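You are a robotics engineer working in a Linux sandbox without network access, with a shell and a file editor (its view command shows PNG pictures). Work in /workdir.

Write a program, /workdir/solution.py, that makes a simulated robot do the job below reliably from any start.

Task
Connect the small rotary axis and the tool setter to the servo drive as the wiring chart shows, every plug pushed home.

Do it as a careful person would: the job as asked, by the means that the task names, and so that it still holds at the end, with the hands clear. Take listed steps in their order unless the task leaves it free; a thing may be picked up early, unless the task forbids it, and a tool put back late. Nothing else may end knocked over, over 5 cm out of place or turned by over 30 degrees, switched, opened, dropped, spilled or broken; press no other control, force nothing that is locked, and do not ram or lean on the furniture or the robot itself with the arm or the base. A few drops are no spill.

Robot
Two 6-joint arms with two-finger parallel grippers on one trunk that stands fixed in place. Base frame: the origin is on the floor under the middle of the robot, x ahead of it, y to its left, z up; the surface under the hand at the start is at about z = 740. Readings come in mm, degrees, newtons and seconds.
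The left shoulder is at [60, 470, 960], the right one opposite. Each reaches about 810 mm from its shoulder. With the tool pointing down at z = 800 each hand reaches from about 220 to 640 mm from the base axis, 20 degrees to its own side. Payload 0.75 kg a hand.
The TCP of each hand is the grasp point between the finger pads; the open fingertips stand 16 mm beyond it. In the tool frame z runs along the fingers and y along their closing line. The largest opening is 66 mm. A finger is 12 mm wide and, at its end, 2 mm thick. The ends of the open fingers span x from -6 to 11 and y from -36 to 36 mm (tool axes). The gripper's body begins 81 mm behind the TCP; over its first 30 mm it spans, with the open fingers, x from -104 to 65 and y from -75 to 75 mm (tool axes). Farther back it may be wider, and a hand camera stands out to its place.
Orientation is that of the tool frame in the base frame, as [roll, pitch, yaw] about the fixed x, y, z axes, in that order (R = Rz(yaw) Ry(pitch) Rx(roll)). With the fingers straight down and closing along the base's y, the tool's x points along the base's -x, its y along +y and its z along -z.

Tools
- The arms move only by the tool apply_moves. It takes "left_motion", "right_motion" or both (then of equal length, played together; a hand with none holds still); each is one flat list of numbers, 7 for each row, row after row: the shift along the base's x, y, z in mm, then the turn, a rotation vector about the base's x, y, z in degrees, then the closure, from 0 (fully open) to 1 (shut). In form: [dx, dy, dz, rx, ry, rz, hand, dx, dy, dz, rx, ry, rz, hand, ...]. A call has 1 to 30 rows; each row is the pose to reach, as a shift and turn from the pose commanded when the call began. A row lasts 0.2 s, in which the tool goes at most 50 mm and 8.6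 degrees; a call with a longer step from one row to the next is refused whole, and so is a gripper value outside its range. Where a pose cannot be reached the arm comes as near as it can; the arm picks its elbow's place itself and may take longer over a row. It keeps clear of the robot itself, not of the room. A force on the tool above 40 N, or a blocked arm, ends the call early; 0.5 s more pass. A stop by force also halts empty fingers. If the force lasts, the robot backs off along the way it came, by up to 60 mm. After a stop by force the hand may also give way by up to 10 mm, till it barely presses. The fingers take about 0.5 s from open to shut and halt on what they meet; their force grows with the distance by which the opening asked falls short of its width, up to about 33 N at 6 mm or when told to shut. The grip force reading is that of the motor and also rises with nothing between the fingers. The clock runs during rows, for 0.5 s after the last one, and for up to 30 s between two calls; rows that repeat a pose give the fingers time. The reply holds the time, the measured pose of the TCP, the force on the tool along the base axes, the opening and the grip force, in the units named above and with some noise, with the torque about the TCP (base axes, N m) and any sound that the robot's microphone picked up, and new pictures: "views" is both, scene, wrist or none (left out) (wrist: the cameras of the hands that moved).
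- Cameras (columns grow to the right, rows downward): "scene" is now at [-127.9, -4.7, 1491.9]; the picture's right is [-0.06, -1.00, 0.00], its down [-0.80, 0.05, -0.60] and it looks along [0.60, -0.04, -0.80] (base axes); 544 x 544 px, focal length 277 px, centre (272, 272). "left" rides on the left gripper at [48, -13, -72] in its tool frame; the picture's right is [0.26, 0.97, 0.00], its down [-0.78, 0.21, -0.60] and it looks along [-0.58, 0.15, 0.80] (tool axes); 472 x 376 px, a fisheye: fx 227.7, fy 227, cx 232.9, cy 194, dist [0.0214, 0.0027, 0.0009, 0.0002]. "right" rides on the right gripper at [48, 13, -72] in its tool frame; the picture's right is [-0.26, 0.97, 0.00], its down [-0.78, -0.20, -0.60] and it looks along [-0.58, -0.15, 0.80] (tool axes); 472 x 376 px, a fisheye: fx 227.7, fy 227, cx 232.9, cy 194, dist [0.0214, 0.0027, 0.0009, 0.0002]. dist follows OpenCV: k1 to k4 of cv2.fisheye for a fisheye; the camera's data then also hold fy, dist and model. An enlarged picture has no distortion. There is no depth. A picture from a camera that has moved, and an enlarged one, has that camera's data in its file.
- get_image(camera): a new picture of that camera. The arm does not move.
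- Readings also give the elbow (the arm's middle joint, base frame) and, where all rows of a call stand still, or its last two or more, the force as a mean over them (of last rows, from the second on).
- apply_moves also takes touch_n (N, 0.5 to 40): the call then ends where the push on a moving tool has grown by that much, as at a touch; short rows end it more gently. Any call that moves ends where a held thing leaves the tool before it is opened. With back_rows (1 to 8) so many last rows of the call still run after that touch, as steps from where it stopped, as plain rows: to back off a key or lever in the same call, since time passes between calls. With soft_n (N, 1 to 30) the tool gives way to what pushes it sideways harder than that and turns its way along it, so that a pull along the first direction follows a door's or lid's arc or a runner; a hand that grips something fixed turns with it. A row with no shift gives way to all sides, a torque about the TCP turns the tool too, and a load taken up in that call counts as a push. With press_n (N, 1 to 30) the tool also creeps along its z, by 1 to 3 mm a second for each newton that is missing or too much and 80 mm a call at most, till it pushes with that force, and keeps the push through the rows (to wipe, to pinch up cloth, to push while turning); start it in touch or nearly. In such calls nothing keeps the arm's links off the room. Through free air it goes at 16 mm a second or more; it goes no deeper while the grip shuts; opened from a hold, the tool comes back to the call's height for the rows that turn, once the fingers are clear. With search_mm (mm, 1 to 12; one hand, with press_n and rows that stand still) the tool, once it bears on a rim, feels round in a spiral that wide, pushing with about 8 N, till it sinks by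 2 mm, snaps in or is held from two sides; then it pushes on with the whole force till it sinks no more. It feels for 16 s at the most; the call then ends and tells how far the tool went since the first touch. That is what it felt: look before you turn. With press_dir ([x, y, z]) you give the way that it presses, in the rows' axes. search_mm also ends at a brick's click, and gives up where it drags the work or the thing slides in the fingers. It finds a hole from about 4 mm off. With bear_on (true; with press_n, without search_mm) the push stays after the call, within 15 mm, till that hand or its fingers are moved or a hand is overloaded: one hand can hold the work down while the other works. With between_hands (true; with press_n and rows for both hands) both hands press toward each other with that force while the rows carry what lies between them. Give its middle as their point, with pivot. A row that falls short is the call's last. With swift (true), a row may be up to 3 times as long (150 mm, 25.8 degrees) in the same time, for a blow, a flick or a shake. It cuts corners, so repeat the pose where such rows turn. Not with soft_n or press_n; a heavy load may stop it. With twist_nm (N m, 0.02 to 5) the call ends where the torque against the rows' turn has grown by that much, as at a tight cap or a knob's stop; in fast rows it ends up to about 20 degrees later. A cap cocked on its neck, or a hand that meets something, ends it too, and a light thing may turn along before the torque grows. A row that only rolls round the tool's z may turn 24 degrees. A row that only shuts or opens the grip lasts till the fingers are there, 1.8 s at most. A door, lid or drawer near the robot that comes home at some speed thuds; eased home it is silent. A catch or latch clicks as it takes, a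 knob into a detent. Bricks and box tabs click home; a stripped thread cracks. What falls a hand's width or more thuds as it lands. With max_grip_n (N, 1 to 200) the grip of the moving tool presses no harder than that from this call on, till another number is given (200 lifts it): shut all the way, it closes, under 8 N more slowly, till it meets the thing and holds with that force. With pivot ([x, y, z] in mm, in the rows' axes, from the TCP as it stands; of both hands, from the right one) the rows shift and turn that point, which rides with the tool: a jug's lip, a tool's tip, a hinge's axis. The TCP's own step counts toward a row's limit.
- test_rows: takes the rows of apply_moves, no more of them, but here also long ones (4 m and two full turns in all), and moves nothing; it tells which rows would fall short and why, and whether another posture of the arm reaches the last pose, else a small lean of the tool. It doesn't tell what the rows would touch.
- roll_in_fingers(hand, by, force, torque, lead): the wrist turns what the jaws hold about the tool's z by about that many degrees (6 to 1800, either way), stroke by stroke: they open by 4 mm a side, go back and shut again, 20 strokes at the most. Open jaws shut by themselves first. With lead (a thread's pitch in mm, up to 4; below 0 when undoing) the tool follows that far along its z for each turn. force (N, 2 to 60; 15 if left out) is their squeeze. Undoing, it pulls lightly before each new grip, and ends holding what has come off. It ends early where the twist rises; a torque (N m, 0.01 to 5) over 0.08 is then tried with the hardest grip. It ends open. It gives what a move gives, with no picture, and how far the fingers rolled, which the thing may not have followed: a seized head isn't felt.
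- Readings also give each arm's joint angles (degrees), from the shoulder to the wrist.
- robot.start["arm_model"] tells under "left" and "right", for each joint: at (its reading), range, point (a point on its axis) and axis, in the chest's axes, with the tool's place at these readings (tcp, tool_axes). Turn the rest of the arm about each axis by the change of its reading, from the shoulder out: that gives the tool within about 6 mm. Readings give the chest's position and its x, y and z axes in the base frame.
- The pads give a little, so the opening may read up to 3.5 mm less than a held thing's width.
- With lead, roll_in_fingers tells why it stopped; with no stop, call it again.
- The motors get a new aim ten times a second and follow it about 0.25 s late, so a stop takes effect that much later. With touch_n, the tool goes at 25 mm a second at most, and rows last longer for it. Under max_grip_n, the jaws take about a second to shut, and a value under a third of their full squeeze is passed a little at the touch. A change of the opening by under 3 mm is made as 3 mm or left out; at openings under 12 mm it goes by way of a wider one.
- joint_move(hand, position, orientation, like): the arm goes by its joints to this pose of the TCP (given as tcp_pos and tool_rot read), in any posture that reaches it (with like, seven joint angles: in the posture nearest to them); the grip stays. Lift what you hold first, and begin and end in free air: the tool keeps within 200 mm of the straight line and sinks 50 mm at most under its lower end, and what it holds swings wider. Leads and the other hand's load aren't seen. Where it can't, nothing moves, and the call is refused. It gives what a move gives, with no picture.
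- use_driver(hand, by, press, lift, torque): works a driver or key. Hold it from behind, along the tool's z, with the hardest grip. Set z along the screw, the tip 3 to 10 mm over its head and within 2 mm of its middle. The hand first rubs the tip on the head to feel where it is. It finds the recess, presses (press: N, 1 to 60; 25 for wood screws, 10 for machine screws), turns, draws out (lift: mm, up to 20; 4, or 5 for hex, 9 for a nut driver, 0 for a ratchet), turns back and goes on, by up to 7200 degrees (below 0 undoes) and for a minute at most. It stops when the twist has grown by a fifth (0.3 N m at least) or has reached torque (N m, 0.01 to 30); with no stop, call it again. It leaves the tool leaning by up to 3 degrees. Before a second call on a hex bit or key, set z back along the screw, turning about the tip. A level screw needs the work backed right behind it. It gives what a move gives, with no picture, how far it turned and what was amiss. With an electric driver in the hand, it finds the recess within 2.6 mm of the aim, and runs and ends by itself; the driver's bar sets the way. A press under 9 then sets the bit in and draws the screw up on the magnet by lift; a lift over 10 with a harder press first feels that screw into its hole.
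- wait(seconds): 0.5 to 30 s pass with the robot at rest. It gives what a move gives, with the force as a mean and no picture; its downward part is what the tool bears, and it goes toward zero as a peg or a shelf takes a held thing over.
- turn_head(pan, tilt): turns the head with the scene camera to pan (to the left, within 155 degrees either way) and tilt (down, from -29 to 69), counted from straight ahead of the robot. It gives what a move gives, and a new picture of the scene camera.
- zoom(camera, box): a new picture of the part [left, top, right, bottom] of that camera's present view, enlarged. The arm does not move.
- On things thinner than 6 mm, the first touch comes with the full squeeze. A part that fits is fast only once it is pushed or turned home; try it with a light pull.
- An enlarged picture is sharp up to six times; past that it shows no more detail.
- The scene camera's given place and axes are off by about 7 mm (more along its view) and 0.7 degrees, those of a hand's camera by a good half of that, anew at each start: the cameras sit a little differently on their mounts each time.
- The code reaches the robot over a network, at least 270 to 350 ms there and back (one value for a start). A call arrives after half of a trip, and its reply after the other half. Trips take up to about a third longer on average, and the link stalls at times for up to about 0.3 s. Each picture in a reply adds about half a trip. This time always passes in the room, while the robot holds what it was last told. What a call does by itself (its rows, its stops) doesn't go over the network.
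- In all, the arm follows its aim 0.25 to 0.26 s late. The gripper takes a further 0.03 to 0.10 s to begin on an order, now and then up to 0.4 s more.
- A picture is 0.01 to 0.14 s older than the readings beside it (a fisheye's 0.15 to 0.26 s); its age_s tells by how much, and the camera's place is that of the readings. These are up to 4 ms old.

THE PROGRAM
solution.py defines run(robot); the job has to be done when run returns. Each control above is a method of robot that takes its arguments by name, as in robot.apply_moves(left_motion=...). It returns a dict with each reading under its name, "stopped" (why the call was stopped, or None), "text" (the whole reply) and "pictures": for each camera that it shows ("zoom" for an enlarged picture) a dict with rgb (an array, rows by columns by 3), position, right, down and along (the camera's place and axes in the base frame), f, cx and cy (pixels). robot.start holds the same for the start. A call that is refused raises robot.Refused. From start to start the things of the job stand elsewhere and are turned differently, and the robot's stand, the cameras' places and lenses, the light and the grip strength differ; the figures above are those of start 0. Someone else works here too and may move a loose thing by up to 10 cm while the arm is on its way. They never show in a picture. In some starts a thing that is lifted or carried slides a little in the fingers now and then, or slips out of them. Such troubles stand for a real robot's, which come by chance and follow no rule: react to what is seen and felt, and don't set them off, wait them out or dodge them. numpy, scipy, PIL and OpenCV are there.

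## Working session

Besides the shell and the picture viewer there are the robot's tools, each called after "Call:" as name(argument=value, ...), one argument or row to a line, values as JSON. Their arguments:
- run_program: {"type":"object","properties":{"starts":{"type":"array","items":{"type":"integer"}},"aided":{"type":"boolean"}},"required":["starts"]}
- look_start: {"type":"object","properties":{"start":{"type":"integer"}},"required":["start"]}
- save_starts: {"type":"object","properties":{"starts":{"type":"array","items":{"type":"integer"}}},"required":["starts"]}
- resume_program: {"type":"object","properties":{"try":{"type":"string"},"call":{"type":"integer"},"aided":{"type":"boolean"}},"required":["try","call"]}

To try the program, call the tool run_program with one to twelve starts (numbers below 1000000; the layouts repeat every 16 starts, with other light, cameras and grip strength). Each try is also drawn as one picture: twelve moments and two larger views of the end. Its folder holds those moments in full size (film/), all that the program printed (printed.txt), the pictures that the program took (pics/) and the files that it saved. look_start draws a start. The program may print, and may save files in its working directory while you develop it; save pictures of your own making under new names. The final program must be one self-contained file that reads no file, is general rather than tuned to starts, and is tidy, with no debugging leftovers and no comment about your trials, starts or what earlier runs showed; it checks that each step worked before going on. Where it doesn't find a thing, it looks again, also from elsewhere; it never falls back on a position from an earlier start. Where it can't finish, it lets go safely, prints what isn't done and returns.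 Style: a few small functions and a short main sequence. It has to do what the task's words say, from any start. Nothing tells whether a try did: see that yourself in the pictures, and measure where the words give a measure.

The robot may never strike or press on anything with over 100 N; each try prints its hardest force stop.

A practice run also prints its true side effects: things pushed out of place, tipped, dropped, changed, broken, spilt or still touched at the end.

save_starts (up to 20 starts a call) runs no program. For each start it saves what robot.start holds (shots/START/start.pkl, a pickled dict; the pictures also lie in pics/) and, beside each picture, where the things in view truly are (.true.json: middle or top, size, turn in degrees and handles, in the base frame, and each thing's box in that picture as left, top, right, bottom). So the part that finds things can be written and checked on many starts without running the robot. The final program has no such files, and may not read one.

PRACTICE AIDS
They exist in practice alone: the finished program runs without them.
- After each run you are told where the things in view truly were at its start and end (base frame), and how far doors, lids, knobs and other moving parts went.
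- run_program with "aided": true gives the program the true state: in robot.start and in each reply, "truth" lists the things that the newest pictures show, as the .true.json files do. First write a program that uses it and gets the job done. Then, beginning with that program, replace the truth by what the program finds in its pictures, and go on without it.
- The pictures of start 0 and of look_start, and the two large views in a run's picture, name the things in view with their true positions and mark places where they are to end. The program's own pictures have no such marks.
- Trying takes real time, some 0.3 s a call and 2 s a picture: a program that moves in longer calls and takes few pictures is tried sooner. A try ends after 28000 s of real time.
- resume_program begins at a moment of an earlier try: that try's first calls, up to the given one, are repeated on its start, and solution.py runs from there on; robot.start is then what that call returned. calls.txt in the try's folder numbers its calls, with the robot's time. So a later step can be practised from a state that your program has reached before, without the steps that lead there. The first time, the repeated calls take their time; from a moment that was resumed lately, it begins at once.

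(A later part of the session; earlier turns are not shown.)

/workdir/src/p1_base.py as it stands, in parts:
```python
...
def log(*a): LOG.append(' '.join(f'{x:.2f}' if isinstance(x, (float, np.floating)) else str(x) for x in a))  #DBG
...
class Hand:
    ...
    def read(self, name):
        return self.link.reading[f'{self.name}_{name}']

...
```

```bash
cd /workdir; cat src/p3_survey.py
```

```text
# ---------------------------------------------------------------- sockets, chart and loose plugs

def rows_of_sockets(points):
    """Sorts points into rows with the sockets' spacing, from left to right."""
    points = [p for p in points if any(abs(length(p - q) - SOCKET_PITCH) < 5 for q in points)]
    points.sort(key=lambda point: -point[1])
    breaks = [k for k in range(1, len(points)) if length(points[k] - points[k - 1]) > SOCKET_PITCH + 5]
    return np.split(np.array(points), breaks)


def find_panels(head):
    """The drive's four sockets and the axis's three, as the scene camera sees them."""
    points = []
    for y in (-300, -150, 0, 150, 300):
        view = head.look(np.array([510, y, SOCKET_Z]), 190)
        for pixel, scale in find_rings(view):
            point = view.at_height(pixel, SOCKET_Z)
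            if abs(scale / view.scale(point) - 1) < 0.15 and all(length(point - other) > 10 for other in points):
                points.append(point)
    rows = rows_of_sockets(points)
    if sorted(map(len, rows)) != [3, 4]:
        raise Setback('the sockets were not all found')
    return rows


def face_on(view, image, middle, right, up, width, height, scale):
    """What a flat patch round this point looks like from straight ahead, with so many pixels to the mm."""
    downs, rights = np.mgrid[-height / 2:height / 2:1 / scale, -width / 2:width / 2:1 / scale]
    return sample(image, view.project(middle + rights[..., None] * right - downs[..., None] * up))


def word_shape(patch, last_of_two=False):
    """Light lettering on a dark patch, cropped and scaled so that the dot product of two tells their likeness."""
    ink = patch > (np.percentile(patch, 20) + np.percentile(patch, 98)) / 2
    columns = np.flatnonzero(ink.any(0))
    if len(columns) < 5:
        raise Setback('a label was not legible')
    if last_of_two:
        columns = columns[np.diff(columns).argmax() + 1:]
    patch, ink = (image[:, columns[0]:columns[-1] + 1] for image in (patch, ink))
    lines = np.flatnonzero(ink.mean(1) >= min(0.1, ink.mean()))
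    shape = cv2.resize(patch[lines[0]:lines[-1] + 1], (48, 12), interpolation=cv2.INTER_AREA)
    return unit((shape - shape.mean(1, keepdims=True)).ravel())


def read_panel(view, row):
    """The sockets of one row as a hand's camera sees them, and the word printed above each."""
    grey = smooth(view).min(2)
    rings = [fit_edges(view, Part(view.at_scale(*ring), AHEAD), [(ring_outline, grey, True)], (4, 2, 2))
             for ring in find_rings(view)]
    for points in rows_of_sockets([ring.point for ring, share in rings if share > 0.5]):
        if len(points) == len(row) and length(points.mean(0) - row.mean(0)) < 70:
            right = unit(points[-1] - points[0])
            up = unit(np.cross(right, np.median([ring.axis for ring, share in rings if share > 0.5], axis=0)))
            patches = [face_on(view, grey, point + 25.5 * up, right, up, 53, 19, 4) for point in points]
            PATCHES.extend(patches)  #DBG
            return points, [word_shape(patch) for patch in patches]
    raise Setback('a hand camera did not find its row of sockets')
PATCHES = []  #DBG


def find_labels(grey):
    """The middle (in pixels) and the last word of each dark label on the chart, from left to right."""
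    paper = cv2.morphologyEx(grey, cv2.MORPH_CLOSE, np.ones((101, 101), 'u1'))
    diagonals, labels = np.array([[-1, -1], [1, -1], [1, 1], [-1, 1]]), []
    for outline in cv2.findContours((grey < 0.5 * paper).astype('u1'), cv2.RETR_EXTERNAL, cv2.CHAIN_APPROX_NONE)[0]:
        corners = outline[(outline[:, 0] @ diagonals.T).argmax(0), 0].astype('f4')
        width, height = length(corners[[1, 3]] - corners[0])
        if 170 < width < 380 and 35 < height < 90 and cv2.contourArea(outline) > 0.85 * width * height:
            upright = cv2.getPerspectiveTransform(corners, np.float32([130, 24] + diagonals * [136, 29]))
            patch = cv2.warpPerspective(grey, upright, (260, 48))
            PATCHES.append(patch)  #DBG
            labels.append((*corners.mean(0).astype(int), word_shape(patch, last_of_two=True)))
    return sorted(labels, key=itemgetter(0))


def read_chart(view, middle):
    """For each lead's colour, the last word of the label at either end of its line."""
    def flat(image):
        return face_on(view, image, middle, -LEFT, UP, 660, 300, 2)

    labels = find_labels(flat(smooth(view).max(2)))
    masks, chart = {colour: flat(colour_mask(view, colour)) for colour in TINTS}, {}
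    columns = [sorted(column, key=itemgetter(1)) for column in (labels[:4], labels[4:])]
    for (x0, y0, first), (x1, y1, second) in zip(*columns):
        line = np.s_[(y0 + y1) // 2 - 30:(y0 + y1) // 2 + 40, x0:x1]
        chart[max(TINTS, key=lambda colour: masks[colour][line].sum())] = first, second
    if len(labels) != 8 or len(chart) != 4:
        raise Setback('the chart could not be read')
    return chart


def lead_for_each_socket(chart, socket_words):
    colours, chart_words = zip(*((colour, word) for colour, words in chart.items() for word in words))
    likeness = np.array(socket_words) @ np.array(chart_words).T
    sockets, words = linear_sum_assignment(likeness, maximize=True)
    log('likeness', likeness[sockets, words] * 100, np.sort(likeness, 1)[:, -2] * 100)  #DBG
    if likeness[sockets, words].min() < 0.4:
        raise Setback('the labels of the sockets were not found on the chart')
    return [colours[k] for k in words]


def calibrate_camera(hand):
    for tilt in (70, 80, 60):
        hand.go(hand.shoulder + [340, -120 * hand.side, 90], attitude(AHEAD, tilt))
        shift = find_fingertips(hand.look(WIDE), hand)
        if shift is not None:
            hand.camera_shift += shift
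            return
    raise Setback(f'the {hand.name} camera did not find its fingertips')


def visit_panel(hand, row, aside):
    """Looks at a row of sockets from close by, sets the hand's offset by it and gives the sockets' words."""
    for height in (135, 90):
        hand.go(row.mean(0) + [-52, aside, height], attitude(AHEAD, 42))
    view = hand.look(WIDEST)
    keep('panel', view, row)  #DBG
    hand.move(50 * UP)
    points, words = read_panel(view, row)
    hand.offset += row.mean(0) - points.mean(0)
    log('offset', hand.name, hand.offset, row)  #DBG
    return words


def survey(head, hands, aside):
    """The sockets from left to right, each with the hand that serves it and the colour that the chart gives it."""
    for hand in hands:
        hand.park()
    head.turn(aside / 4)
    rows = find_panels(head)
    chart_middle = np.vstack(rows).mean(0) + [200, 0, 130]
    chart, words = read_chart(head.look(chart_middle, 330), chart_middle), []
    for hand, row in zip(hands, rows):
        calibrate_camera(hand)
        words += visit_panel(hand, row, aside)
        hand.park()
    colours = iter(lead_for_each_socket(chart, words))
    return [Socket(point, unit(np.cross(row[0] - row[-1], UP)), hand, next(colours))
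            for hand, row in zip(hands, rows) for point in row]


def table_mask(view, colour, sockets):
    """Where the colour shows on the table before the devices, whose glossy fronts mirror it."""
    mask = colour_mask(view, colour, on_mat=True)
    points = view.at_height(np.argwhere(mask)[:, ::-1], TABLE_Z + 12)
    low, high = sockets[-1].point[:2] - TABLE_MARGINS, sockets[0].point[:2] + [60, 330]
    mask[mask > 0] = (clearance(points, sockets) > 0) & ((low < points[:, :2]) & (points[:, :2] < high)).all(1)
    return mask


def trace_lead(views, colour, sockets):
    """The points of a 2 mm grid over the table that this lead covers; mere fringes of its colour are left out."""
    points = []
    for view in views:
        mask = cv2.morphologyEx(table_mask(view, colour, sockets), cv2.MORPH_OPEN, np.ones((3, 3), 'u1'))
        points.append(view.at_height(np.argwhere(mask)[:, ::-1], TABLE_Z + CABLE_RADIUS))
    points = np.unique(np.round(np.vstack(points) / 2), axis=0) * 2
    return points[clearance(points, sockets) > 0]


def cable_near(trace, guess, within):
    """The stretch of cable nearest to the guess, or None."""
    gaps = length(trace - guess.point)
    points = trace[length(trace - trace[gaps.argmin()]) < 12] if (gaps < within).any() else []
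    if len(points) < 15:
        return None
    middle, axis = points.mean(0), np.linalg.eigh(np.cov(points.T))[1][:, -1]
    return Part(middle + (guess.point - middle) @ axis * axis, np.copysign(1, axis @ guess.axis) * axis)


def follow_cable(trace, plug):
    """Stretches of a plug's cable, one after the other; where it is hidden, it is taken to run straight on."""
    stretch = Part(plug.point + (BOOT_END + 7) * plug.axis, plug.axis)
    for _ in range(18):
        guess = Part(stretch.point - 14 * stretch.axis, stretch.axis)
        seen = cable_near(trace, guess, 10)
        stretch = seen or guess
        if seen:
            yield seen


def lies_under(trace, other):
    """Whether another lead cuts this one's trace in pieces."""
    def grid(points):
        image = np.zeros((500, 1000), 'u1')
        image[tuple((points[:, :2] / 2 + [0, 500]).astype(int).T)] = 1
        return image

    own = grid(trace)
    bridges = cv2.dilate(grid(other), None) & cv2.dilate(own, None, iterations=4)
    alone, joined = (cv2.connectedComponents(image)[1][own > 0] for image in (own, own | bridges))
    large = np.bincount(alone)[alone] > 20
    return len(set(joined[large])) < len(set(alone[large]))


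def thick_spots(view, mask):
    """Places on the table where the mask is about as thick as a plug."""
    thickness = cv2.distanceTransform(cv2.morphologyEx(mask, cv2.MORPH_CLOSE, np.ones((5, 5), 'u1')), cv2.DIST_L2, 5)
    for _ in range(20):
        _, radius, _, pixel = cv2.minMaxLoc(thickness)
        point = view.at_height(np.array(pixel), TABLE_Z + BODY_RADIUS)
        scale = abs(view.scale(point))
        cv2.circle(thickness, pixel, int(2 * radius + 8 * scale), 0, -1)
        if 4 < radius / scale < 13:
            yield point


def find_plugs(view, colour, sockets, earlier):
    """What looks like a plug of this colour on the table. Where one lay a step earlier, less of it need show."""
    mask, grey = table_mask(view, colour, sockets), smooth(view).min(2)
    any_lead = np.max([colour_mask(view, other) for other in HUES], axis=0)
    mask |= any_lead & cv2.morphologyEx(mask, cv2.MORPH_CLOSE, cv2.getStructuringElement(cv2.MORPH_ELLIPSE, (19, 19)))
    places = [(point, np.arange(0, 360, 6), False) for point in thick_spots(view, mask)]
    places += [(middle_of(old.plug), yaw_of(old.plug.axis) + np.arange(-12, 13, 6), True)
               for old in earlier if old.colour == colour]
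    for point, yaws, known in places:
        pixel = view.project(point)
        if 0 < 32 * view.scale(point) < min(*pixel, len(mask) - max(pixel)):
            guesses = [Part(point - BODY_END / 2 * level_axis(yaw), level_axis(yaw)) for yaw in yaws]
            score, plug = best_match(view, mask, plug_stencil, guesses, 8)
            collar = sample(grey, view.project(tube(view, plug, (4, 5), (8, 5)))[None])
            score += 0.1 if known else -0.25 * (np.percentile(collar, 80) < np.median(grey))
            yield Loose(colour, Part(view.at_height(view.project(plug.point), point[2]), plug.axis), score)


def middle_of(plug):
    return plug.point + BODY_END / 2 * plug.axis


def read_table(views, sockets, earlier):
    """The plugs that are still loose, the points that each lead covers, and the loop of a lead with a fixed end."""
    found = [loose for view in views for colour in HUES
             for loose in find_plugs(view, colour, sockets, earlier) if loose.score > 0.55]
    missing, plugs = [socket.colour for socket in sockets if not socket.filled], []
    for loose in sorted(found, key=lambda loose: -loose.score):
        gaps = [length(middle_of(loose.plug) - middle_of(other.plug)) - (28 if other.colour == loose.colour else 12)
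                for other in plugs]
        if loose.colour in missing and min(gaps, default=1) > 0:
            missing.remove(loose.colour)
            plugs.append(loose)
            log('  loose', loose.colour, loose.plug.point, round(yaw_of(loose.plug.axis)), loose.score)  #DBG
    traces = {colour: trace_lead(views, colour, sockets) for colour in HUES}
    colours = [socket.colour for socket in sockets]
    loops = [np.vstack([socket.point, traces[socket.colour][length(traces[socket.colour] - socket.point) < 190]])
             for socket in sockets if socket.filled and colours.count(socket.colour) == 1]
    return Table(plugs, traces, [cv2.convexHull(loop[:, :2].astype('f4')) for loop in loops])


def look_over_sockets(views, sockets):
    """Notes which sockets have a plug of their colour standing in them, and doubts those whose plug stands out."""
    for socket in sockets:
        view = min(views, key=lambda view: length(view.project(socket.point) - len(view.rgb) / 2))
        score, plug = match(view, colour_mask(view, socket.colour), plug_stencil, socket.seat, 7)
        out = (socket.seat.point - view.at_height(view.project(plug.point), SOCKET_Z)) @ socket.axis
        socket.filled |= score > 0.6
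        socket.home &= score > 0.6 and out < 3
        SCORES.append((score * 100, out * (score > 0.6)))  #DBG
    log('  sockets', *np.array(SCORES[-7:]).T)  #DBG
SCORES = []  #DBG
```

```bash
cd /workdir; cat src/p2_fit.py; cat dev/build.sh dev/sum.sh dev/resume.py dev/multi.py dev/t97.py
```

```text
# ---------------------------------------------------------------- fitting plugs and socket rings to a picture

def sample(image, pixels):
    pixels = pixels.astype('f4')
    return cv2.remap(image, pixels[..., 0], pixels[..., 1], cv2.INTER_LINEAR, borderMode=cv2.BORDER_REPLICATE)


def smooth(view):
    return cv2.GaussianBlur(view.rgb.astype('f4'), (0, 0), 0.8)


def colour_mask(view, colour, on_mat=False):
    """Where a lead's colour shows. Against the green mat, the warm colours may be paler."""
    hue, saturation, value = cv2.split(cv2.cvtColor(smooth(view), cv2.COLOR_RGB2HSV))
    low, high, least = HUES[colour]
    least *= np.minimum(np.interp(value, (225, 252), (1, 0.5)), 0.72 if on_mat and high < 90 else 1)
    clipped = np.interp(value, (250, 254), (0, 1))   # clipping turns orange toward yellow
    in_hue = (hue > low + 8 * clipped * (colour == 'yellow')) & (hue < high + 12 * clipped)
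    return (in_hue & (saturation > least) & (saturation * value > 14)).astype('u1')


def paint(image, pixels, value):
    cv2.fillConvexPoly(image, cv2.convexHull(np.round(pixels).astype('i4')), value)


def arc(view, part, along, radius, start=0, end=350, count=36):
    """Points round the part's axis; the angle counts from the side that faces the camera."""
    facing = unit(across(view.position - part.point, part.axis))
    angles = np.radians(np.linspace(start, end, count))[:, None]
    outward = np.cos(angles) * facing + np.sin(angles) * np.cross(part.axis, facing)
    return part.point + along * part.axis + radius * outward


def tube(view, part, *ends):
    return np.vstack([arc(view, part, along, radius) for along, radius in ends])


def flank(view, part, rear, front, side, count):
    """One edge of the silhouette of a cone, whose ends are given as (along, radius)."""
    eye = view.position - part.point
    radius_at_eye = rear[1] + (front[1] - rear[1]) * (eye @ part.axis - rear[0]) / (front[0] - rear[0])
    angle = side * np.degrees(np.arccos(np.clip(radius_at_eye / length(across(eye, part.axis)), -1, 1)))
    return np.linspace(*(arc(view, part, *end, angle, angle, 1)[0] for end in (rear, front)), count)


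def plug_outline(view, plug):
    curves = [arc(view, plug, 0, BODY_RADIUS, -65, 65, 30)]
    for side in (1, -1):
        curves += [curve[::-side] for curve in (
            flank(view, plug, (BODY_END + 1, BODY_RADIUS), (-1, BODY_RADIUS), side, 24),
            flank(view, plug, (BOOT_END + 0.5, 3.4), (BOOT_END + 6, 4.1), side, 10),
            arc(view, plug, BODY_END, BODY_RADIUS, side * 115, side * 85, 10))]
    return curves


def plug_creases(view, plug):
    return [arc(view, plug, BODY_END, BODY_RADIUS, -60, 60, 24), arc(view, plug, BOOT_START, 6.35, -70, 70, 16),
            arc(view, plug, BOOT_END, 3.3, -80, 80, 12)]


def ring_outline(view, ring):
    return [arc(view, ring, 0, RING_RADIUS, 0, 355, 72), arc(view, ring, 0, HOLE_RADIUS, 350, 0)]


def plug_stencil(view, plug):
    """Where the lead's colour should (+) and should not (-) be, as convex patches painted in turn."""
    return [(tube(view, plug, (BOOT_END + 2, BODY_RADIUS + 3), (COLLAR_END, BODY_RADIUS + 3)), -0.8),
            (tube(view, plug, (BODY_END, BODY_RADIUS), (0, BODY_RADIUS)), 1),
            (tube(view, plug, (BOOT_START, 4.9), (BOOT_END, 3.3)), 2)]


def ring_stencil(view, ring):
    discs = (RING_RADIUS + 3, -1), (RING_RADIUS, 1), (HOLE_RADIUS, -3)
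    return [(arc(view, ring, 0, radius), value) for radius, value in discs]


def match(view, mask, stencil, part, within):
    """The best score (1 at most) of the stencil, slid across the line of sight, and the part there."""
    middle, scale = view.project(part.point), view.scale(part.point)
    half, reach = int(45 * 1.5), int(within * 1.5)
    template = np.zeros((2 * half + 1,) * 2, 'f4')
    for patch, value in stencil(view, part):
        paint(template, (view.project(patch) - middle) * 1.5 / scale + half, value)
    grid = np.mgrid[-half - reach:half + reach + 1, -half - reach:half + reach + 1].T * scale / 1.5 + middle
    scores = cv2.matchTemplate(sample(mask.astype('f4') * 2 - 1, grid), template, cv2.TM_CCORR) / abs(template).sum()
    _, score, _, (column, row) = cv2.minMaxLoc(scores)
    return score, Part(view.at_scale(grid[half + row, half + column], scale), part.axis)


def best_match(view, mask, stencil, parts, within):
    return max((match(view, mask, stencil, part, within) for part in parts), key=itemgetter(0))


def nearer_and_farther(view, part, factors):
    return [Part(view.position + factor * (part.point - view.position), part.axis) for factor in factors]


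def nudged(part, change):
    side = unit(np.cross(UP, part.axis))
    return Part(part.point + change[:3], unit(part.axis + np.radians(change[3:]) @ [side, np.cross(part.axis, side)]))


def nearest_edges(image, curve, reach, signed):
    """For each pixel of a curve: the normal, the nearest strong edge along it, and that edge's weight."""
    tangents = unit(np.gradient(curve, axis=0))
    normals, steps = tangents[:, ::-1] * [1, -1], np.arange(-reach - 1, reach + 1.1, 0.5)
    lines = curve[:, None] + normals[:, None] * steps[:, None]
    profiles = np.mean([sample(image, lines + k * tangents[:, None]) for k in (-2, 0, 2)], axis=0)
    slopes, steps = profiles[:, :-2] - profiles[:, 2:], steps[1:-1]
    slopes = slopes if signed else abs(slopes)
    best = np.clip((slopes * np.exp(-0.5 * (steps / reach) ** 2)).argmax(1), 1, len(steps) - 2)
    before, peak, after = (slopes[np.arange(len(curve)), best + k] for k in (-1, 0, 1))
    offsets = steps[best] + 0.25 * np.clip((after - before) / np.maximum(2 * peak - before - after, 1e-6), -2, 2)
    inside = ((curve > 2) & (curve < len(image) - 3)).all(1)
    return normals, curve + normals * offsets[:, None], np.clip(peak / 3, 0, 1) * inside


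def fit_edges(view, part, layers, reaches, hidden=None, prior=0.05):
    """Moves the part till its curves lie on the picture's edges; also gives the share of them that then do."""
    def curves(change):
        return [(view.project(curve), image, signed)
                for model, image, signed in layers for curve in model(view, nudged(part, change))]

    def misses(change):
        return ((np.vstack([curve for curve, _, _ in curves(change)]) - edges) * normals).sum(1)

    change = np.zeros(5)
    for reach in reaches:
        found = [nearest_edges(image, curve, reach, signed) for curve, image, signed in curves(change)]
        normals, edges, weights = map(np.concatenate, zip(*found))
        if hidden is not None:
            weights = weights * (sample(hidden, edges[None])[0] == 0)
        change = least_squares(lambda c: np.append(weights * misses(c), prior * c), change,
                               loss='cauchy', f_scale=reach / 4, max_nfev=8).x
    return nudged(part, change), np.mean((abs(misses(change)) < 0.7) & (weights > 0.5))


def fit_plug(view, colour, guess, within):
    """The plug near the guess in a close picture, or None."""
    guesses = nearer_and_farther(view, guess, (0.87, 0.94, 1, 1.07, 1.15))
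    score, matched = best_match(view, colour_mask(view, colour), plug_stencil, guesses, within)
    tint = smooth(view) @ np.array(TINTS[colour], 'f4')
    floor = np.float32(np.percentile(tint, 25) - 10)   # keeps a lead of the opposite colour from giving edges
    layers = (plug_outline, np.maximum(tint, floor), True), (plug_creases, smooth(view).max(2), False)
    best, found = 0.42, None
    for start, reaches, stiffness in ((matched, (8, 5), 1), (matched, (16, 10, 6, 4), 0.05), (guess, (6, 4), 1)):
        plug, _ = fit_edges(view, start, layers[:1], reaches, prior=np.array([0.05] * 4 + [stiffness]))
        plug, share = fit_edges(view, plug, layers, (4, 2, 2))
        near = (abs(plug.point - guess.point) < [1.4 * within, 1.4 * within, 8 + 0.4 * within]).all()
        propped = on_table(guess.point) and abs(plug.axis[2]) > 0.37
        if share > best and near and plug.axis @ guess.axis > 0.8 and not propped:
            best, found = share, plug
    plug, share = (found, best) if found else (plug, share); log('  fit_plug', f'#{view.number}', colour, plug.point, np.degrees(np.arctan2(plug.axis[1], plug.axis[0])), np.degrees(np.arcsin(plug.axis[2])), 'score', score, 'share', share, '' if found else 'NONE'); keep('plug', view, colour, guess, within, plug, share)  #DBG
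    return found if score > 0.3 else None


def plug_cover(view, plug):
    cover = np.zeros(view.rgb.shape[:2], 'u1')
    paint(cover, view.project(tube(view, plug, (BODY_END, BODY_RADIUS + 0.7), (COLLAR_END, BODY_RADIUS + 0.7))), 1)
    paint(cover, view.project(tube(view, plug, (0, 5.2), (PIN_END, 5.2))), 1)
    return cover


def covered(view, plug):
    """Whether another lead lies over the plug."""
    back = np.array([arc(view, plug, along, BODY_RADIUS, -60, 60) for along in np.arange(BODY_END + 1, 0)])
    hue, saturation, value = cv2.split(cv2.cvtColor(sample(smooth(view), view.project(back)), cv2.COLOR_RGB2HSV))
    return np.mean((abs(hue - np.median(hue)) > 20) & (saturation > 0.35) & (saturation * value > 25)) > 0.08


def snagged(view, plug, colour):
    """Whether another lead hangs over the pin of a plug that stands before the dark front of a device."""
    others = np.max([colour_mask(view, other) for other in HUES if other != colour], axis=0)
    pin = np.array([arc(view, plug, along, 7, -90, 90) for along in np.arange(COLLAR_END, PIN_END + 4, 3)])
    return sample((others * (smooth(view).max(2) > 90)).astype('f4'), view.project(pin)).mean() > 0.1


def fit_ring(view, guess, plug, least, in_plane=False):
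    """The ring beyond a held plug, if at least this share of it shows. With in_plane it stays as deep as the guess."""
    grey, hidden = smooth(view).min(2), plug_cover(view, plug)
    guesses, within = ([guess], 5) if in_plane else (nearer_and_farther(view, guess, (0.85, 0.92, 1, 1.08, 1.17)), 22)
    masks = [np.where(hidden, 0.5, grey > level) for level in (45, 70, 105)]
    _, ring = max((best_match(view, mask, ring_stencil, guesses, within) for mask in masks), key=itemgetter(0))
    if in_plane:
        wanted, found = ((part.point - view.position) @ guess.axis for part in (guess, ring))
        ring, = nearer_and_farther(view, ring, [wanted / found])
    prior = np.array([10, 0.05, 0.05, 10, 10]) if in_plane else 0.05
    ring, share = fit_edges(view, ring, [(ring_outline, grey, True)], (6, 3, 2, 2), hidden, prior)
    log('  fit_ring', f'#{view.number}', ring.point, np.degrees(ring.axis[1:]), 'share', share); keep('ring', view, guess, within, ring, share)  #DBG
    return ring if share > least and ring.axis @ guess.axis > np.cos(np.radians(10)) else None


def find_rings(view):
    """The middle (in pixels) and the scale of every bright ring that shows whole."""
    grey, rings = smooth(view).min(2), []
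    for level in (50, 70, 100, 130):
        outlines, tree = cv2.findContours((grey > level).astype('u1'), cv2.RETR_CCOMP, cv2.CHAIN_APPROX_NONE)
        for hole, parent in zip(outlines, tree[0][:, 3] if outlines else []):
            if parent >= 0 and len(hole) > 11:
                middle, sizes, _ = cv2.fitEllipse(outlines[parent])
                area = np.pi / 4 * np.prod(sizes)
                outer, inner = (cv2.contourArea(outline) / area for outline in (outlines[parent], hole))
                new = all(length(middle - other) > 5 for other, _ in rings)
                if abs(outer - 1) < 0.04 and 0.12 < inner < 0.35 and new:
                    rings.append((np.array(middle), max(sizes) / (2 * RING_RADIUS)))
    return rings


def find_fingertips(view, hand):
    """How far the hand's camera truly is from its given place (tool axes), from the corners of the open fingers."""
    grey, pixels = smooth(view).max(2), np.indices(view.rgb.shape[:2]).T
    tips, corners = hand.position + [[8, side * hand.gap / 2, 16] for side in (-1, 1)] @ hand.axes.T, []
    for tip, side in zip(tips, (-1, 1)):
        near = length(pixels - view.project(tip)) < 18 * view.scale(tip)
        dark = near & (grey < np.percentile(grey[near], [3, 75]).mean())
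        _, labels = cv2.connectedComponents(cv2.morphologyEx(dark.astype('u1'), cv2.MORPH_OPEN, np.ones((3, 3), 'u1')))
        finger = pixels[labels == np.bincount(labels[labels > 0], minlength=1).argmax()]
        outward = view.project(tip) - view.project(tip + hand.axes @ [-4, 2 * side, -3])
        corners.append(finger[(finger @ outward).argmax()])
    fit = least_squares(lambda shift: (view.project(tips - hand.axes @ shift) - corners).ravel(), np.zeros(3))
    log('  fingertips', hand.name, fit.x, abs(fit.fun).max()); keep('cal', view, hand.position, hand.axes, hand.gap, corners)  #DBG
    return fit.x if abs(fit.fun).max() < 6 and length(fit.x) < 25 else None


def distance_to_ring(view, plug):
    """How far ahead of a plug's body the ring lies that it stands in."""
    grey, hidden = smooth(view).min(2), plug_cover(view, plug)

    def contrast(along):
        inner, outer = (view.project(arc(view, plug, along, RING_RADIUS + margin, count=72))[None]
                        for margin in (-0.6, 0.6))
        return (np.clip(sample(grey, inner) - sample(grey, outer), -40, 40) * (sample(hidden, inner) == 0)).sum()
    return max(np.arange(8, PIN_END, 0.25), key=contrast)


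#!/bin/bash
cd /workdir
if [ "$1" = final ]; then cat src/p*.py | grep -v '#DBG' > solution.py; else cat src/p*.py > solution.py; fi
python3 -c "import ast;ast.parse(open('solution.py').read())" && wc -l solution.py
#!/bin/bash
# summary of a run's log
for d in "$@"; do echo "== $d"; grep 'PLUG\|TOW\|JOINT\|SETBACK\|CHECK\|CRASH\|PUSH\|INSPECT\|  miss \[\|gripped\|  held' /workdir/runs/$d/log.txt | awk '/^  miss/{printf " m%s", substr($0,8); next} /gripped/{printf " G%s", substr($0,11,16); next} /^  held/{printf " h(%d,%d,%.0f r%d)", $2,$3,$5,$7; next} /^PUSH/{printf "\n   PUSH %s %s %s st%s", $2,$3,$5,$7; next} /^INSPECT/{printf " home=%s %s", $4,$5; next} {printf "\n%s", $0}' | tr -s ' ' | cut -c1-230; echo; done
# builds a solution.py that carries on a run without a survey;  arg: 030_58
import sys; sys.path.insert(0,'/workdir/dev')
from t22 import *
d=runs(sys.argv[1].replace('_','_start'))[0]; hands,S=world(d)
sh={l.split()[1]:np.array(l.split('[')[1].split(']')[0].split(),float).tolist() for l in open(d+'/log.txt') if l.startswith('  fingertips')}
am={k:{'point':[list(map(float,p)) for p in v['point']]} for k,v in start['arm_model'].items() if k in ('left','right')}
s=''.join(open(f).read() for f in sorted(glob.glob('/workdir/src/p*.py')))+f'''
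def find_sockets(head, hands):
    for h,o in zip(hands,{[h.offset.tolist() for h in hands]}): h.offset=np.array(o); h.camera_shift=np.array({sh}[h.name])
    head.turn(0)
    return [Socket(np.array(p),np.array(a),hands[k>3],c) for k,(p,a,c) in enumerate({[(s.point.tolist(),s.axis.tolist(),s.colour) for s in S]})]
_run2=run
def run(robot):
    robot.start.setdefault('arm_model',{am}); robot.start.setdefault('chest position',{list(start['chest position'])})
    _run2(robot)
'''
open('/workdir/solution.py','w').write(s)
import sys; sys.path.insert(0,'/workdir/dev')
from ld import *; globals().update(src())
size=int(sys.argv[1]); ims=[]
for spec in sys.argv[2:]:
    r,ns=spec.split(':'); d=runs(r.replace('_','_start'))[0]; K=pickle.load(open(d+'/out.pkl','rb'))
    for n in map(int,ns.split(',')):
        cs=[]; txt=f'{r} #{n}'; v=None
        for name,k,pos,*a in K:
            if k!=n: continue
            v=view(d,k,pos)
            if name=='plug': cs+=plug_outline(v,Part(*a[3])); txt+=f' p{a[4]:.2f}'
            if name=='ring': cs+=ring_outline(v,Part(*a[2])); txt+=f' r{a[3]:.2f}'
        ims.append(draw(v or view(d,n),cs,size,txt))
sheet(ims,min(len(ims),1900//size))
import glob,re,sys,numpy as np
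rows=[]
for f in sorted(sum((glob.glob(f'runs/{p}_start*/log.txt') for p in sys.argv[1:]),[])):
    L=open(f).read().split('\n')
    for i,l in enumerate(L):
        if l.startswith('TOW'):
            tilt,roll=[int(x) for x in re.search(r'tilt (\S+) roll (\S+)',l).groups()]
            plug,at=[np.array(x.split(),float) for x in re.findall(r'\[(.*?)\]',l)[:2]]
            mv=[]
            for m in L[i+1:]:
                if m.startswith(('SETBACK','TOW','PLUG','  sockets')): break
                if m.startswith('    '):
                    p=np.array(re.search(r' p \[(.*?)\]',m).group(1).split(),float); F=np.array(re.search(r' F \[(.*?)\]',m).group(1).split(),float)
                    mv.append((p[2],F[2],float(re.search(r'gap (\S+)',m).group(1))))
            k=[j for j,v in enumerate(mv) if v[2]<13]
            if not k: continue
            k=k[0]
            rows.append((f[5:-8],l.split()[1],tilt,roll,round(np.linalg.norm(plug-at)),'z',*[round(v[0]-mv[k-1][0],1) for v in mv[k:k+2]],'F',*[v[1] for v in mv[k-1:k+2]],'gap',mv[min(k+1,len(mv)-1)][2],m[:50] if m.startswith('SETB') else ''))
for r in sorted(rows,key=lambda r:abs(r[3])): print(*r)
```

```bash
cd /workdir; dev/sum.sh 043_start185 043_start189; grep -n 'sockets\|TOW\|pinch cost\|tow cost\|cable' runs/043_start185/log.txt | cut -c1-220
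```

```text
== 043_start185

TOW yellow [452.9 12.8 748.3] left at [463.5 97.9 742. ] -95.88 tilt 0 roll 12 by [-50 64 0] 0.00
PLUG yellow [463.3 77.9 748.3] left along -5 tilt 30 roll 6 m[0.9 0.2 0.5] G[ 4.4 1.1 10.4] h(-5,30,11 r0) h(-5,30,11 r0)
 PUSH yellow left True st5 home=True 11.50
PLUG green [ 475.9 -138.5 748.3] right along -9 tilt 13 roll 18 m[-1.2 0.4 -1.5] G[ 3.8 1.1 10.4]
PLUG green [368.6 355.7 748.3] left along -9 tilt 25 roll 0 m[-1. -0.2 1.7] G[3.8 1.2 9.6] [- h(-11,13,10 r0)
SETBACK the green plug has moved too far in the fingers
TOW blue [401.7 245. 748.3] left at [422.5 177.8 742. ] 94.36 tilt 0 roll 0 by [-25 -64 0] 0.00
PLUG green [ 385.2 -140.3 748.3] right along -9 tilt 25 roll 0 m[ 0.1 0.1 -0.9] G[3. 1.1 7.7] [-
PLUG green [369.4 349.9 748.3] left along -9 tilt 25 roll 0 m[-1. -0.4 1.6] G[3.8 1.3 9.6] [- h(-8,25,7 r0) h(-11,24,9 r0) h(-10,25,7 r0)
 PUSH green right True st0 home=True 11.00 h(-10,24,10 r0)
 PUSH green left True st5 home=True 11.75
PLUG blue [ 403.6 -258. 748.3] right along -9 tilt 25 roll 0 m[-0.8 -2. -0.7] G[3.6 1. 9.1] [-
PLUG blue [408.5 250. 748.3] left along -5 tilt 25 roll 0 m[ 0.1 -0.5 1.3] G[3.9 1.1 9.7] [- h(-8,25,8 r0) h(-5,24,9 r0) h(-10,21,10 r0)
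 PUSH blue right True st0 home=True 11.00 h(-4,25,10 r0)
 PUSH blue left True st0 home=True 11.00
PLUG orange [ 251.6 -228. 748.3] right along -9 tilt 25 roll -18 m[-4.3 -3.2 1.4] m[-2.8 -2.3 0.5] G[ 4.1 0.5 10.3]
PLUG orange [277.5 276.6 748.3] left along -9 tilt 25 roll 0 m[0.1 0.2 0.9] G[3.6 1.2 9.2] [- h(-14,23,9 r0) h(-10,25,8 r0) h(-16,23,11 r0)
 PUSH orange right True st0 home=True 12.75 h(-10,25,9 r0)
 PUSH orange left True st0 home=True 11.00

== 043_start189

PLUG yellow [418.3 66.4 748.3] left along -9 tilt 13 roll 18 m[ 0.5 -0.3 -1.3] G[ 4.5 1.5 13.2] h(-8,14,13 r0) h(-7,14,13 r0)
 PUSH yellow left True st0 home=True 11.00
PLUG orange [ 389.5 -147.5 748.3] right along -9 tilt 25 roll 6 m[ 1.7 -1. 0. ] G[ 4.5 -1.9 11. ]
PLUG orange [370.3 350.3 748.3] left along -9 tilt 25 roll 0 m[-0.4 2.2 0.4] G[3.3 1.7 8.5] [- h(-8,25,11 r0) h(-9,24,8 r-10) h(-7,25,11 r0)
 PUSH orange right False st16 home=True 11.00 h(-9,25,9 r-10)
 PUSH orange left True st11 home=True 11.00
TOW blue [338.4 249.3 748.3] left at [332.5 192. 742. ] 71.85 tilt 0 roll 0 by [-50 -32 0] 0.00
PLUG green [ 309.1 -171.6 748.3] right along -9 tilt 25 roll 0 m[ 0.1 -1.1 0.6] G[ 3.4 -2. 8.6]
PLUG green [222.4 294.6 748.3] left along -9 tilt 25 roll 18
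SETBACK the green plug is not where it was
PLUG blue [ 355.9 -257.7 748.3] right along -9 tilt 25 roll 0 m[ 1.5 -0.8 -0.3] G[ 3.5 -1.6 9.1]
PLUG blue [294. 217.6 748.3] left along -9 tilt 25 roll 0 m[-0.6 1.9 0.4] G[3.3 2. 8.5] [- h(-8,25,8 r0) h(-9,25,8 r0) h(-8,25,9 r0)
 PUSH blue right True st0 home=True 12.00 h(-10,25,8 r0)
 PUSH blue left True st4 home=True 10.75
PLUG green [ 303.4 -176.2 748.3] right along -9 tilt 25 roll 0 m[ 1.4 -1.5 -0.3] G[ 3.5 -1.8 8.9]
PLUG green [221.7 294.4 748.3] left along -9 tilt 13 roll 12
SETBACK the green plug is not where it was
PLUG green [ 301.5 -177.3 748.3] right along -9 tilt 25 roll 0 m[ 1.3 -0.9 0.4] G[ 3.9 -1.9 9.8]
PLUG green [221. 294.9 748.3] left along -9 tilt 25 roll 18
SETBACK the green plug is not where it was
PLUG green [ 301.1 -177.2 748.3] right along -9 tilt 25 roll 0 m[ 1.3 -0.7 0.1] G[ 3.6 -1.7 9.2]
PLUG green [221. 294.9 748.3] left along -9 tilt 13 roll 12
SETBACK the green plug is not where it was
PLUG green [ 300.8 -180.5 748.3] right along -9 tilt 25 roll 0 m[ 0.4 -2.1 0.7] G[ 3.8 -1.8 9.6]
PLUG green [221. 294.2 748.3] left along -9 tilt 25 roll 18
SETBACK the green plug is not where it was
PLUG green [ 298.1 -182.7 748.3] right along -9 tilt 25 roll 0 m[ 1.3 -1.6 0.6] G[ 3.9 -2.2 9.7]
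PLUG green [220.3 294.1 748.3] left along -9 tilt 13 roll 12
SETBACK the green plug is not where it was
PLUG green [ 296.6 -183.2 748.3] right along -9 tilt 25 roll 0 m[ 0.9 -1.1 0.7] G[ 3.6 -1.8 9.2]
PLUG green [220.3 294.1 748.3] left along -9 tilt 25 roll 18
SETBACK the green plug is not where it was
PLUG green [ 295.9 -183.8 748.3] right along -9 tilt 25 roll 0 m[ 0.5 -2.5 0.7] G[ 3.8 -2.1 9.5]
PLUG green [220.3 294.1 748.3] left along -9 tilt 13 roll 12
SETBACK the green plug is not where it was
TOW green [220.3 294.1 748.3] left at [279.1 165.9 742. ] 110.23 tilt 0 roll 12 by [ 50 -32 0] -25.00
PLUG green [ 296. -198.4 748.3] right along -9 tilt 25 roll 0 m[ 1.8 -1.6 -0.4] G[ 3.6 -1.7 9. ]
PLUG green [249.2 248.6 748.3] left along -9 tilt 25 roll 18 m[-3.1 1.6 1.6] G[ 4.5 2.4 11.2] h(-7,25,9 r0) h(-14,23,11 r0) h(-7,25,9 r0)
 PUSH green right True st0 home=True 10.75 h(-15,23,11 r0)
 PUSH green left True st5 home=True 11.50

23:  sockets [ -6.1 -16.7 -17.1 -16.8 -17.1 -18.2 -18.2] [-0. -0. -0. -0. -0. -0. -0.]
33:  pinch cost 5.90
34:  tow cost 0.42 inside 0
35:TOW yellow [452.9  12.8 748.3] left at [463.5  97.9 742. ] -95.88 tilt 0 roll 12 by [-50  64   0] 0.00
38:  cable #14 [468.2  97.3 742. ] -98.32
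40:  cable #15 [469.8  97.  742. ] -98.46
53:  sockets [-10.6 -16.7 -17.1 -16.8 -17.1 -18.2 -18. ] [-0. -0. -0. -0. -0. -0. -0.]
135:  sockets [ 84.7 -16.7 -17.1 -16.8 -17.1 -18.2 -18. ] [-0.9 -0.  -0.  -0.  -0.  -0.  -0. ]
196:  sockets [ 84.6 -16.7 -17.1 -16.8 -17.1 -18.2 -18.2] [-0.9 -0.  -0.  -0.  -0.  -0.  -0. ]
219:  pinch cost 2.35
220:  tow cost 0.20 inside 0
221:TOW blue [401.7 245.  748.3] left at [422.5 177.8 742. ] 94.36 tilt 0 roll 0 by [-25 -64   0] 0.00
224:  cable #60 [419.6 177.2 742. ] 102.01
226:  cable #61 [419.8 177.3 742. ] 105.11
239:  sockets [ 84.4 -16.7 -17.1 -16.8 -17.1 -18.2 -18. ] [ 2.7 -0.  -0.  -0.  -0.  -0.  -0. ]
377:  sockets [ 84.1  86.5 -17.1 -16.8 -17.1 -18.2  85.9] [ 2.7 -0.  -0.  -0.  -0.  -0.  -0. ]
496:  sockets [ 84.2  87.2  87.  -16.8  86.4 -18.2  86. ] [ 2.7 -0.  -0.9 -0.  -0.  -0.   0.9]
621:  sockets [84.3 87.1 86.6 83.5 86.9 87.4 85.8] [ 2.7 -0.  -0.9 -1.8 -0.   1.8  0.9]
```

```bash
cd /workdir; cat dev/t22.py dev/ld.py | head -90; ls runs | sed 's/_start.*//' | sort | uniq -c | tail -15
```

```text
import sys,time; sys.path.insert(0,'/workdir/dev')
from ld import *; globals().update(src())
from types import SimpleNamespace as SN
start=pickle.load(open('shots/0/start.pkl','rb'))
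def world(d):
    link=Link(SN(start=start)); hands=[Hand(link,n) for n in ('left','right')]
    rows=[k[-1] for k in kept(d,'panel')]; cols=iter('yellow green blue orange blue orange green'.split())
    offs=[l for l in open(d+'/log.txt') if l.startswith('offset')]
    for h,l in zip(hands,offs): h.offset=np.array(l.split('[')[1].split(']')[0].split(),float)
    return hands,[Socket(p,unit(np.cross(row[0]-row[-1],UP)),h,next(cols)) for h,row in zip(hands,rows) for p in row]
if __name__=='__main__':
  for d in runs('02[56]*'):
    hands,S=world(d); s=S[3]
    print(d[-2:],s.point[:2],hands[0].offset,end='  ')
    for tilt in (13,20,28,35):
        c,roll=plan_insertion(s,S,tilt); g=Grasp(s.hand,-9,tilt,roll); p,a=g.pose(s.seat)
        print(f't{tilt}: {c:.1f} r{roll} arm {arm_strain(s.hand,p,a):.1f} reach {length(p-s.hand.offset-200*a[:,2]-s.hand.shoulder):.0f}',end=' | ')
    print()
import sys,glob,json,pickle,cv2,numpy as np,os
sys.path.insert(0,'/workdir')
NS={}
def src(*parts):
    for f in sorted(glob.glob('/workdir/src/p*.py')):
        exec(compile(open(f).read(),f,'exec'),NS)
    return NS
def runs(pat): return sorted(glob.glob('/workdir/runs/'+pat),key=lambda d:(d.split('_start')[0],int(d.split('_start')[1])))
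def view(d,k,pos=None):
    f=sorted(glob.glob(d+'/pics/*_zoom.json'),key=lambda f:int(os.path.basename(f).split('_')[0]))[k-1]; p=json.load(open(f)); p['rgb']=cv2.imread(f[:-4]+'png')[:,:,::-1].copy()
    v=NS['View'](p,0)
    if pos is not None: v.position=np.array(pos)
    v.number=k
    return v
def kept(d,*names):
    for name,k,pos,*a in pickle.load(open(d+'/out.pkl','rb')):
        if not names or name in names: yield (name,view(d,k,pos),*a)
def draw(v,cs=(),size=400,text=''):
    k=size/len(v.rgb); im=cv2.resize((255*(v.rgb[:,:,::-1]/255)**0.8).astype('u1'),None,fx=k,fy=k,interpolation=cv2.INTER_AREA if k<1 else cv2.INTER_CUBIC)
    for c in cs:
        for q in (v.project(c) if np.shape(c)[-1]==3 else c): cv2.circle(im,tuple(((np.array(q)+.5)*k-.5).round().astype(int)),1,(0,0,255),-1)
    cv2.putText(im,text,(4,16),0,0.55,(0,0,255),2); return im
def sheet(ims,cols,name='a'):
    ims=list(ims)
    while len(ims)%cols: ims.append(np.zeros_like(ims[0]))
    cv2.imwrite(f'/workdir/dev/{name}.png',np.vstack([np.hstack(ims[i:i+cols]) for i in range(0,len(ims),cols)]))
     12 031
      1 032
     12 033
      1 034
      1 035
     12 036
     12 037
     12 038
     12 039
     12 040
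     12 041
     12 042
     12 043
      1 044
      1 045
```

```bash
cd /workdir; sed -n 215,240p runs/043_start185/log.txt | cut -c1-220; grep -n -A8 'PLUG green \[222.4' runs/043_start189/log.txt | cut -c1-240; python3 - <<'E'
import glob,re,numpy as np
# forces during tow moves
rows=[]
for f in sorted(sum((glob.glob(f'runs/{p}_start*/log.txt') for p in ('036','037','038','039','040','043')),[])):
    L=open(f).read().split('\n')
    for i,l in enumerate(L):
        if l.startswith('TOW'):
            mv=[]
            for m in L[i+1:]:
                if m.startswith(('SETBACK','TOW','PLUG','  sockets')): break
                if m.startswith('    '):
                    F=np.array(re.search(r' F \[(.*?)\]',m).group(1).split(),float)
                    mv.append((F,float(re.search(r'gap (\S+)',m).group(1))))
            k=[j for j,v in enumerate(mv) if v[1]<7]
            if len(k)<4: continue
            rows.append((max(np.linalg.norm(mv[j][0][:2]) for j in k[1:4]),f[5:-8],l.split()[1],[round(float(np.linalg.norm(mv[j][0][:2])),1) for j in k[:4]], mv[k[1]][1]))
rows.sort(key=lambda r:-r[0])
print(len(rows),np.percentile([r[0] for r in rows],[50,75,90,95]))
for r in rows[:25]: print(r)
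E
```

```text
  loose orange [277.5 276.6 748.3] 84 1.01
  loose green [ 385.2 -140.3  748.3] -78 0.92
  loose blue [401.7 245.  748.3] 108 0.60
  cost [0.0, 6.6]
  pinch cost 2.35
  tow cost 0.20 inside 0
TOW blue [401.7 245.  748.3] left at [422.5 177.8 742. ] 94.36 tilt 0 roll 0 by [-25 -64   0] 0.00
    l t: 267.9 by [ 101.4 -284.7 -194.2] [ 1.3  0.5 94.3] p [377.4 187.3 868.7] F [-3.   2.2  0.9] gap 20.30 0.10
    l t: 269.3 by [ 22.8  -6.2 -62.4] [-2.1 -1.2  0.3] p [399.4 179.6 806.2] F [-2.6  1.9  1.7] gap 20.30 0.00
  cable #60 [419.6 177.2 742. ] 102.01
    l t: 271.1 by [  7.5   0.8 -19.9] [ 0.1 -0.1  7.7] p [406.  179.3 786.1] F [-3.   1.8  1. ] gap 20.30 0.00
  cable #61 [419.8 177.3 742. ] 105.11
    l t: 272.7 by [12.9  1.2 -9.8] [-0.   0.1  0. ] p [419.3 180.4 775.8] F [-2.9  1.5  0.8] gap 20.30 0.10
    l t: 273.8 by [-0.4  0.1 -7.5] [-0.   0.1 -0.4] p [421.5 179.7 770.2] F [-1.7  0.7  2.4] gap 20.30 0.10
    l t: 275.9 by [ -2.6   0.8 -25.9] [0.4 0.5 0.1] p [422.4 179.  764.6] F [-0.5 -0.9  6.1] gap 20.30 0.60 stopped in row 6 (left hand): the force on the tool changed by as much as was asked; the c
    l t: 277.2 by [-0.  -0.  -0.2] [0. 0. 0.] p [421.3 180.4 766.1] F [-0.8  0.6  1.9] gap 11.40 0.80
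    l t: 278.5 by [-0.  -0.  -0.2] [0. 0. 0.] p [421.7 180.6 766.5] F [-1.8  1.4  1.9] gap 2.10 21.90
    l t: 280.1 by [-3.8  0.  35. ] [0. 0. 0.] p [416.5 183.9 787.8] F [-0.1 -1.9 -2. ] gap 2.10 22.20
    l t: 283.2 by [ -3.8 -51.2   0. ] [0. 0. 0.] p [417.8 134.3 803. ] F [-1.2  6.2  0.5] gap 2.10 22.20
    l t: 285.1 by [-17.5 -12.8   0. ] [0. 0. 0.] p [413.3 129.1 803.1] F [9.4 5.4 1.4] gap 2.30 22.50
    l t: 287.7 by [ -0.  -0. -40.] [0. 0. 0.] p [419.5 127.7 774.7] F [12.3  8.7  9. ] gap 2.60 21.80
    l t: 289.0 by [0. 0. 0.] [0. 0. 0.] p [401.  115.6 766. ] F [ 1.2 -2.1  1.6] gap 29.40 0.00
    l t: 290.6 by [  0.   0. 100.] [0. 0. 0.] p [393.9 119.9 843.9] F [-0.4  1.6 -2. ] gap 29.40 0.00
    l t: 294.5 by [-113.9  350.   216.1] [  -2.3    0.6 -101.9] p [ 286.5  461.6 1075.2] F [-0.2 -0.9 -1.2] gap 29.40 0.00
  sockets [ 84.4 -16.7 -17.1 -16.8 -17.1 -18.2 -18. ] [ 2.7 -0.  -0.  -0.  -0.  -0.  -0. ]
  loose blue [ 403.6 -258.   748.3] -96 1.04
345:PLUG green [222.4 294.6 748.3] left along -9 tilt 25 roll 18
346-    l t: 375.9 by [ -94.6 -177.2 -200.5] [ 39.   -0.6 100.3] p [188.6 289.3 873.8] F [-1.4  2.1  0.9] gap 28.80 0.10
347-    l t: 377.1 by [ 19.6  -4.7 -62.2] [-1.1 -0.6  0.5] p [195.2 284.  848.7] F [-1.   0.6  0.8] gap 28.80 0.10
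348-  fit_plug #98 green [222.4 294.6 746.9] 113.62 -0.87 score 0.87 share 0.93 
349-    l t: 379.5 by [ 23.9   1.7 -58.3] [-1.4 -0.5  5.5] p [195.6 283.7 848.5] F [-0.4  1.9  0.7] gap 28.80 0.10
350-  fit_plug #99 green [222.3 294.6 746.8] 113.59 -0.84 score 0.95 share 0.93 
351-    l t: 381.7 by [ 41.1   4.4 -69.2] [-1.4 -0.5  5.5] p [195.8 283.9 847.9] F [-2.3  0.5 -0.6] gap 28.80 0.10
352-    l t: 382.9 by [ 38.6   3.2 -76.2] [-1.4 -0.5  5.5] p [196.  283.7 847.9] F [-1.6  2.6  1.4] gap 28.80 0.00
353-    l t: 384.0 by [ 31.6   0.5 -99. ] [-1.4 -0.5  5.5] p [196.2 283.6 847.8] F [-0.7  1.6  1. ] gap 28.80 0.10
147 [4.54532727 5.05662307 5.80723011 6.12285156]
(np.float64(14.355835050598765), '040_start159', 'green', [1.9, 4.8, 14.4, 4.0], 2.7)
(np.float64(10.840664186294124), '043_start185', 'blue', [2.3, 1.9, 6.3, 10.8], 2.1)
(np.float64(7.647875521999557), '036_start87', 'green', [1.2, 4.0, 6.1, 7.6], 2.6)
(np.float64(7.134423592694787), '039_start64', 'blue', [0.5, 5.7, 7.1, 5.1], 2.5)
(np.float64(6.360031446463138), '037_start103', 'green', [0.5, 4.5, 6.4, 5.4], 2.6)
(np.float64(6.293647591023825), '043_start175', 'green', [1.7, 5.9, 6.3, 5.0], 3.3)
(np.float64(6.23698645180507), '037_start107', 'blue', [1.7, 6.2, 5.0, 3.8], 2.2)
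(np.float64(6.1400325732035), '043_start192', 'blue', [0.1, 3.5, 6.1, 6.1], 2.2)
(np.float64(6.082762530298219), '037_start86', 'green', [8.6, 3.8, 5.1, 6.1], 2.1)
(np.float64(5.940538696111658), '043_start175', 'green', [4.4, 5.1, 5.9, 4.4], 2.6)
(np.float64(5.907622195096772), '040_start159', 'green', [0.7, 4.0, 5.9, 4.7], 3.0)
(np.float64(5.882176467941097), '036_start87', 'yellow', [2.1, 5.5, 5.5, 5.9], 2.9)
(np.float64(5.860034129593444), '038_start112', 'blue', [12.5, 4.7, 5.9, 4.6], 2.6)
(np.float64(5.852349955359813), '036_start91', 'orange', [4.6, 5.9, 5.6, 4.2], 2.3)
(np.float64(5.818075283115542), '040_start151', 'green', [0.7, 4.5, 4.8, 5.8], 2.6)
(np.float64(5.8), '043_start187', 'green', [3.7, 5.7, 5.8, 4.4], 2.8)
(np.float64(5.8), '043_start191', 'green', [0.4, 5.2, 5.8, 4.4], 2.3)
(np.float64(5.78013840664737), '040_start121', 'green', [2.2, 3.8, 5.8, 2.6], 1.6)
(np.float64(5.7775427302617155), '038_start119', 'green', [1.8, 3.9, 5.1, 5.8], 2.5)
(np.float64(5.769748694700662), '039_start77', 'orange', [0.9, 5.8, 5.8, 3.6], 2.5)
(np.float64(5.762811813689564), '036_start95', 'green', [0.2, 5.6, 5.8, 4.4], 3.1)
(np.float64(5.661271941887264), '040_start154', 'yellow', [1.3, 4.6, 5.7, 3.9], 5.4)
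(np.float64(5.5901699437494745), '043_start151', 'green', [0.8, 4.2, 5.6, 3.4], 2.3)
(np.float64(5.531726674375733), '037_start89', 'blue', [1.3, 3.2, 5.5, 4.5], 2.5)
(np.float64(5.522680508593631), '043_start176', 'blue', [2.2, 5.5, 5.0, 4.2], 2.4)
```

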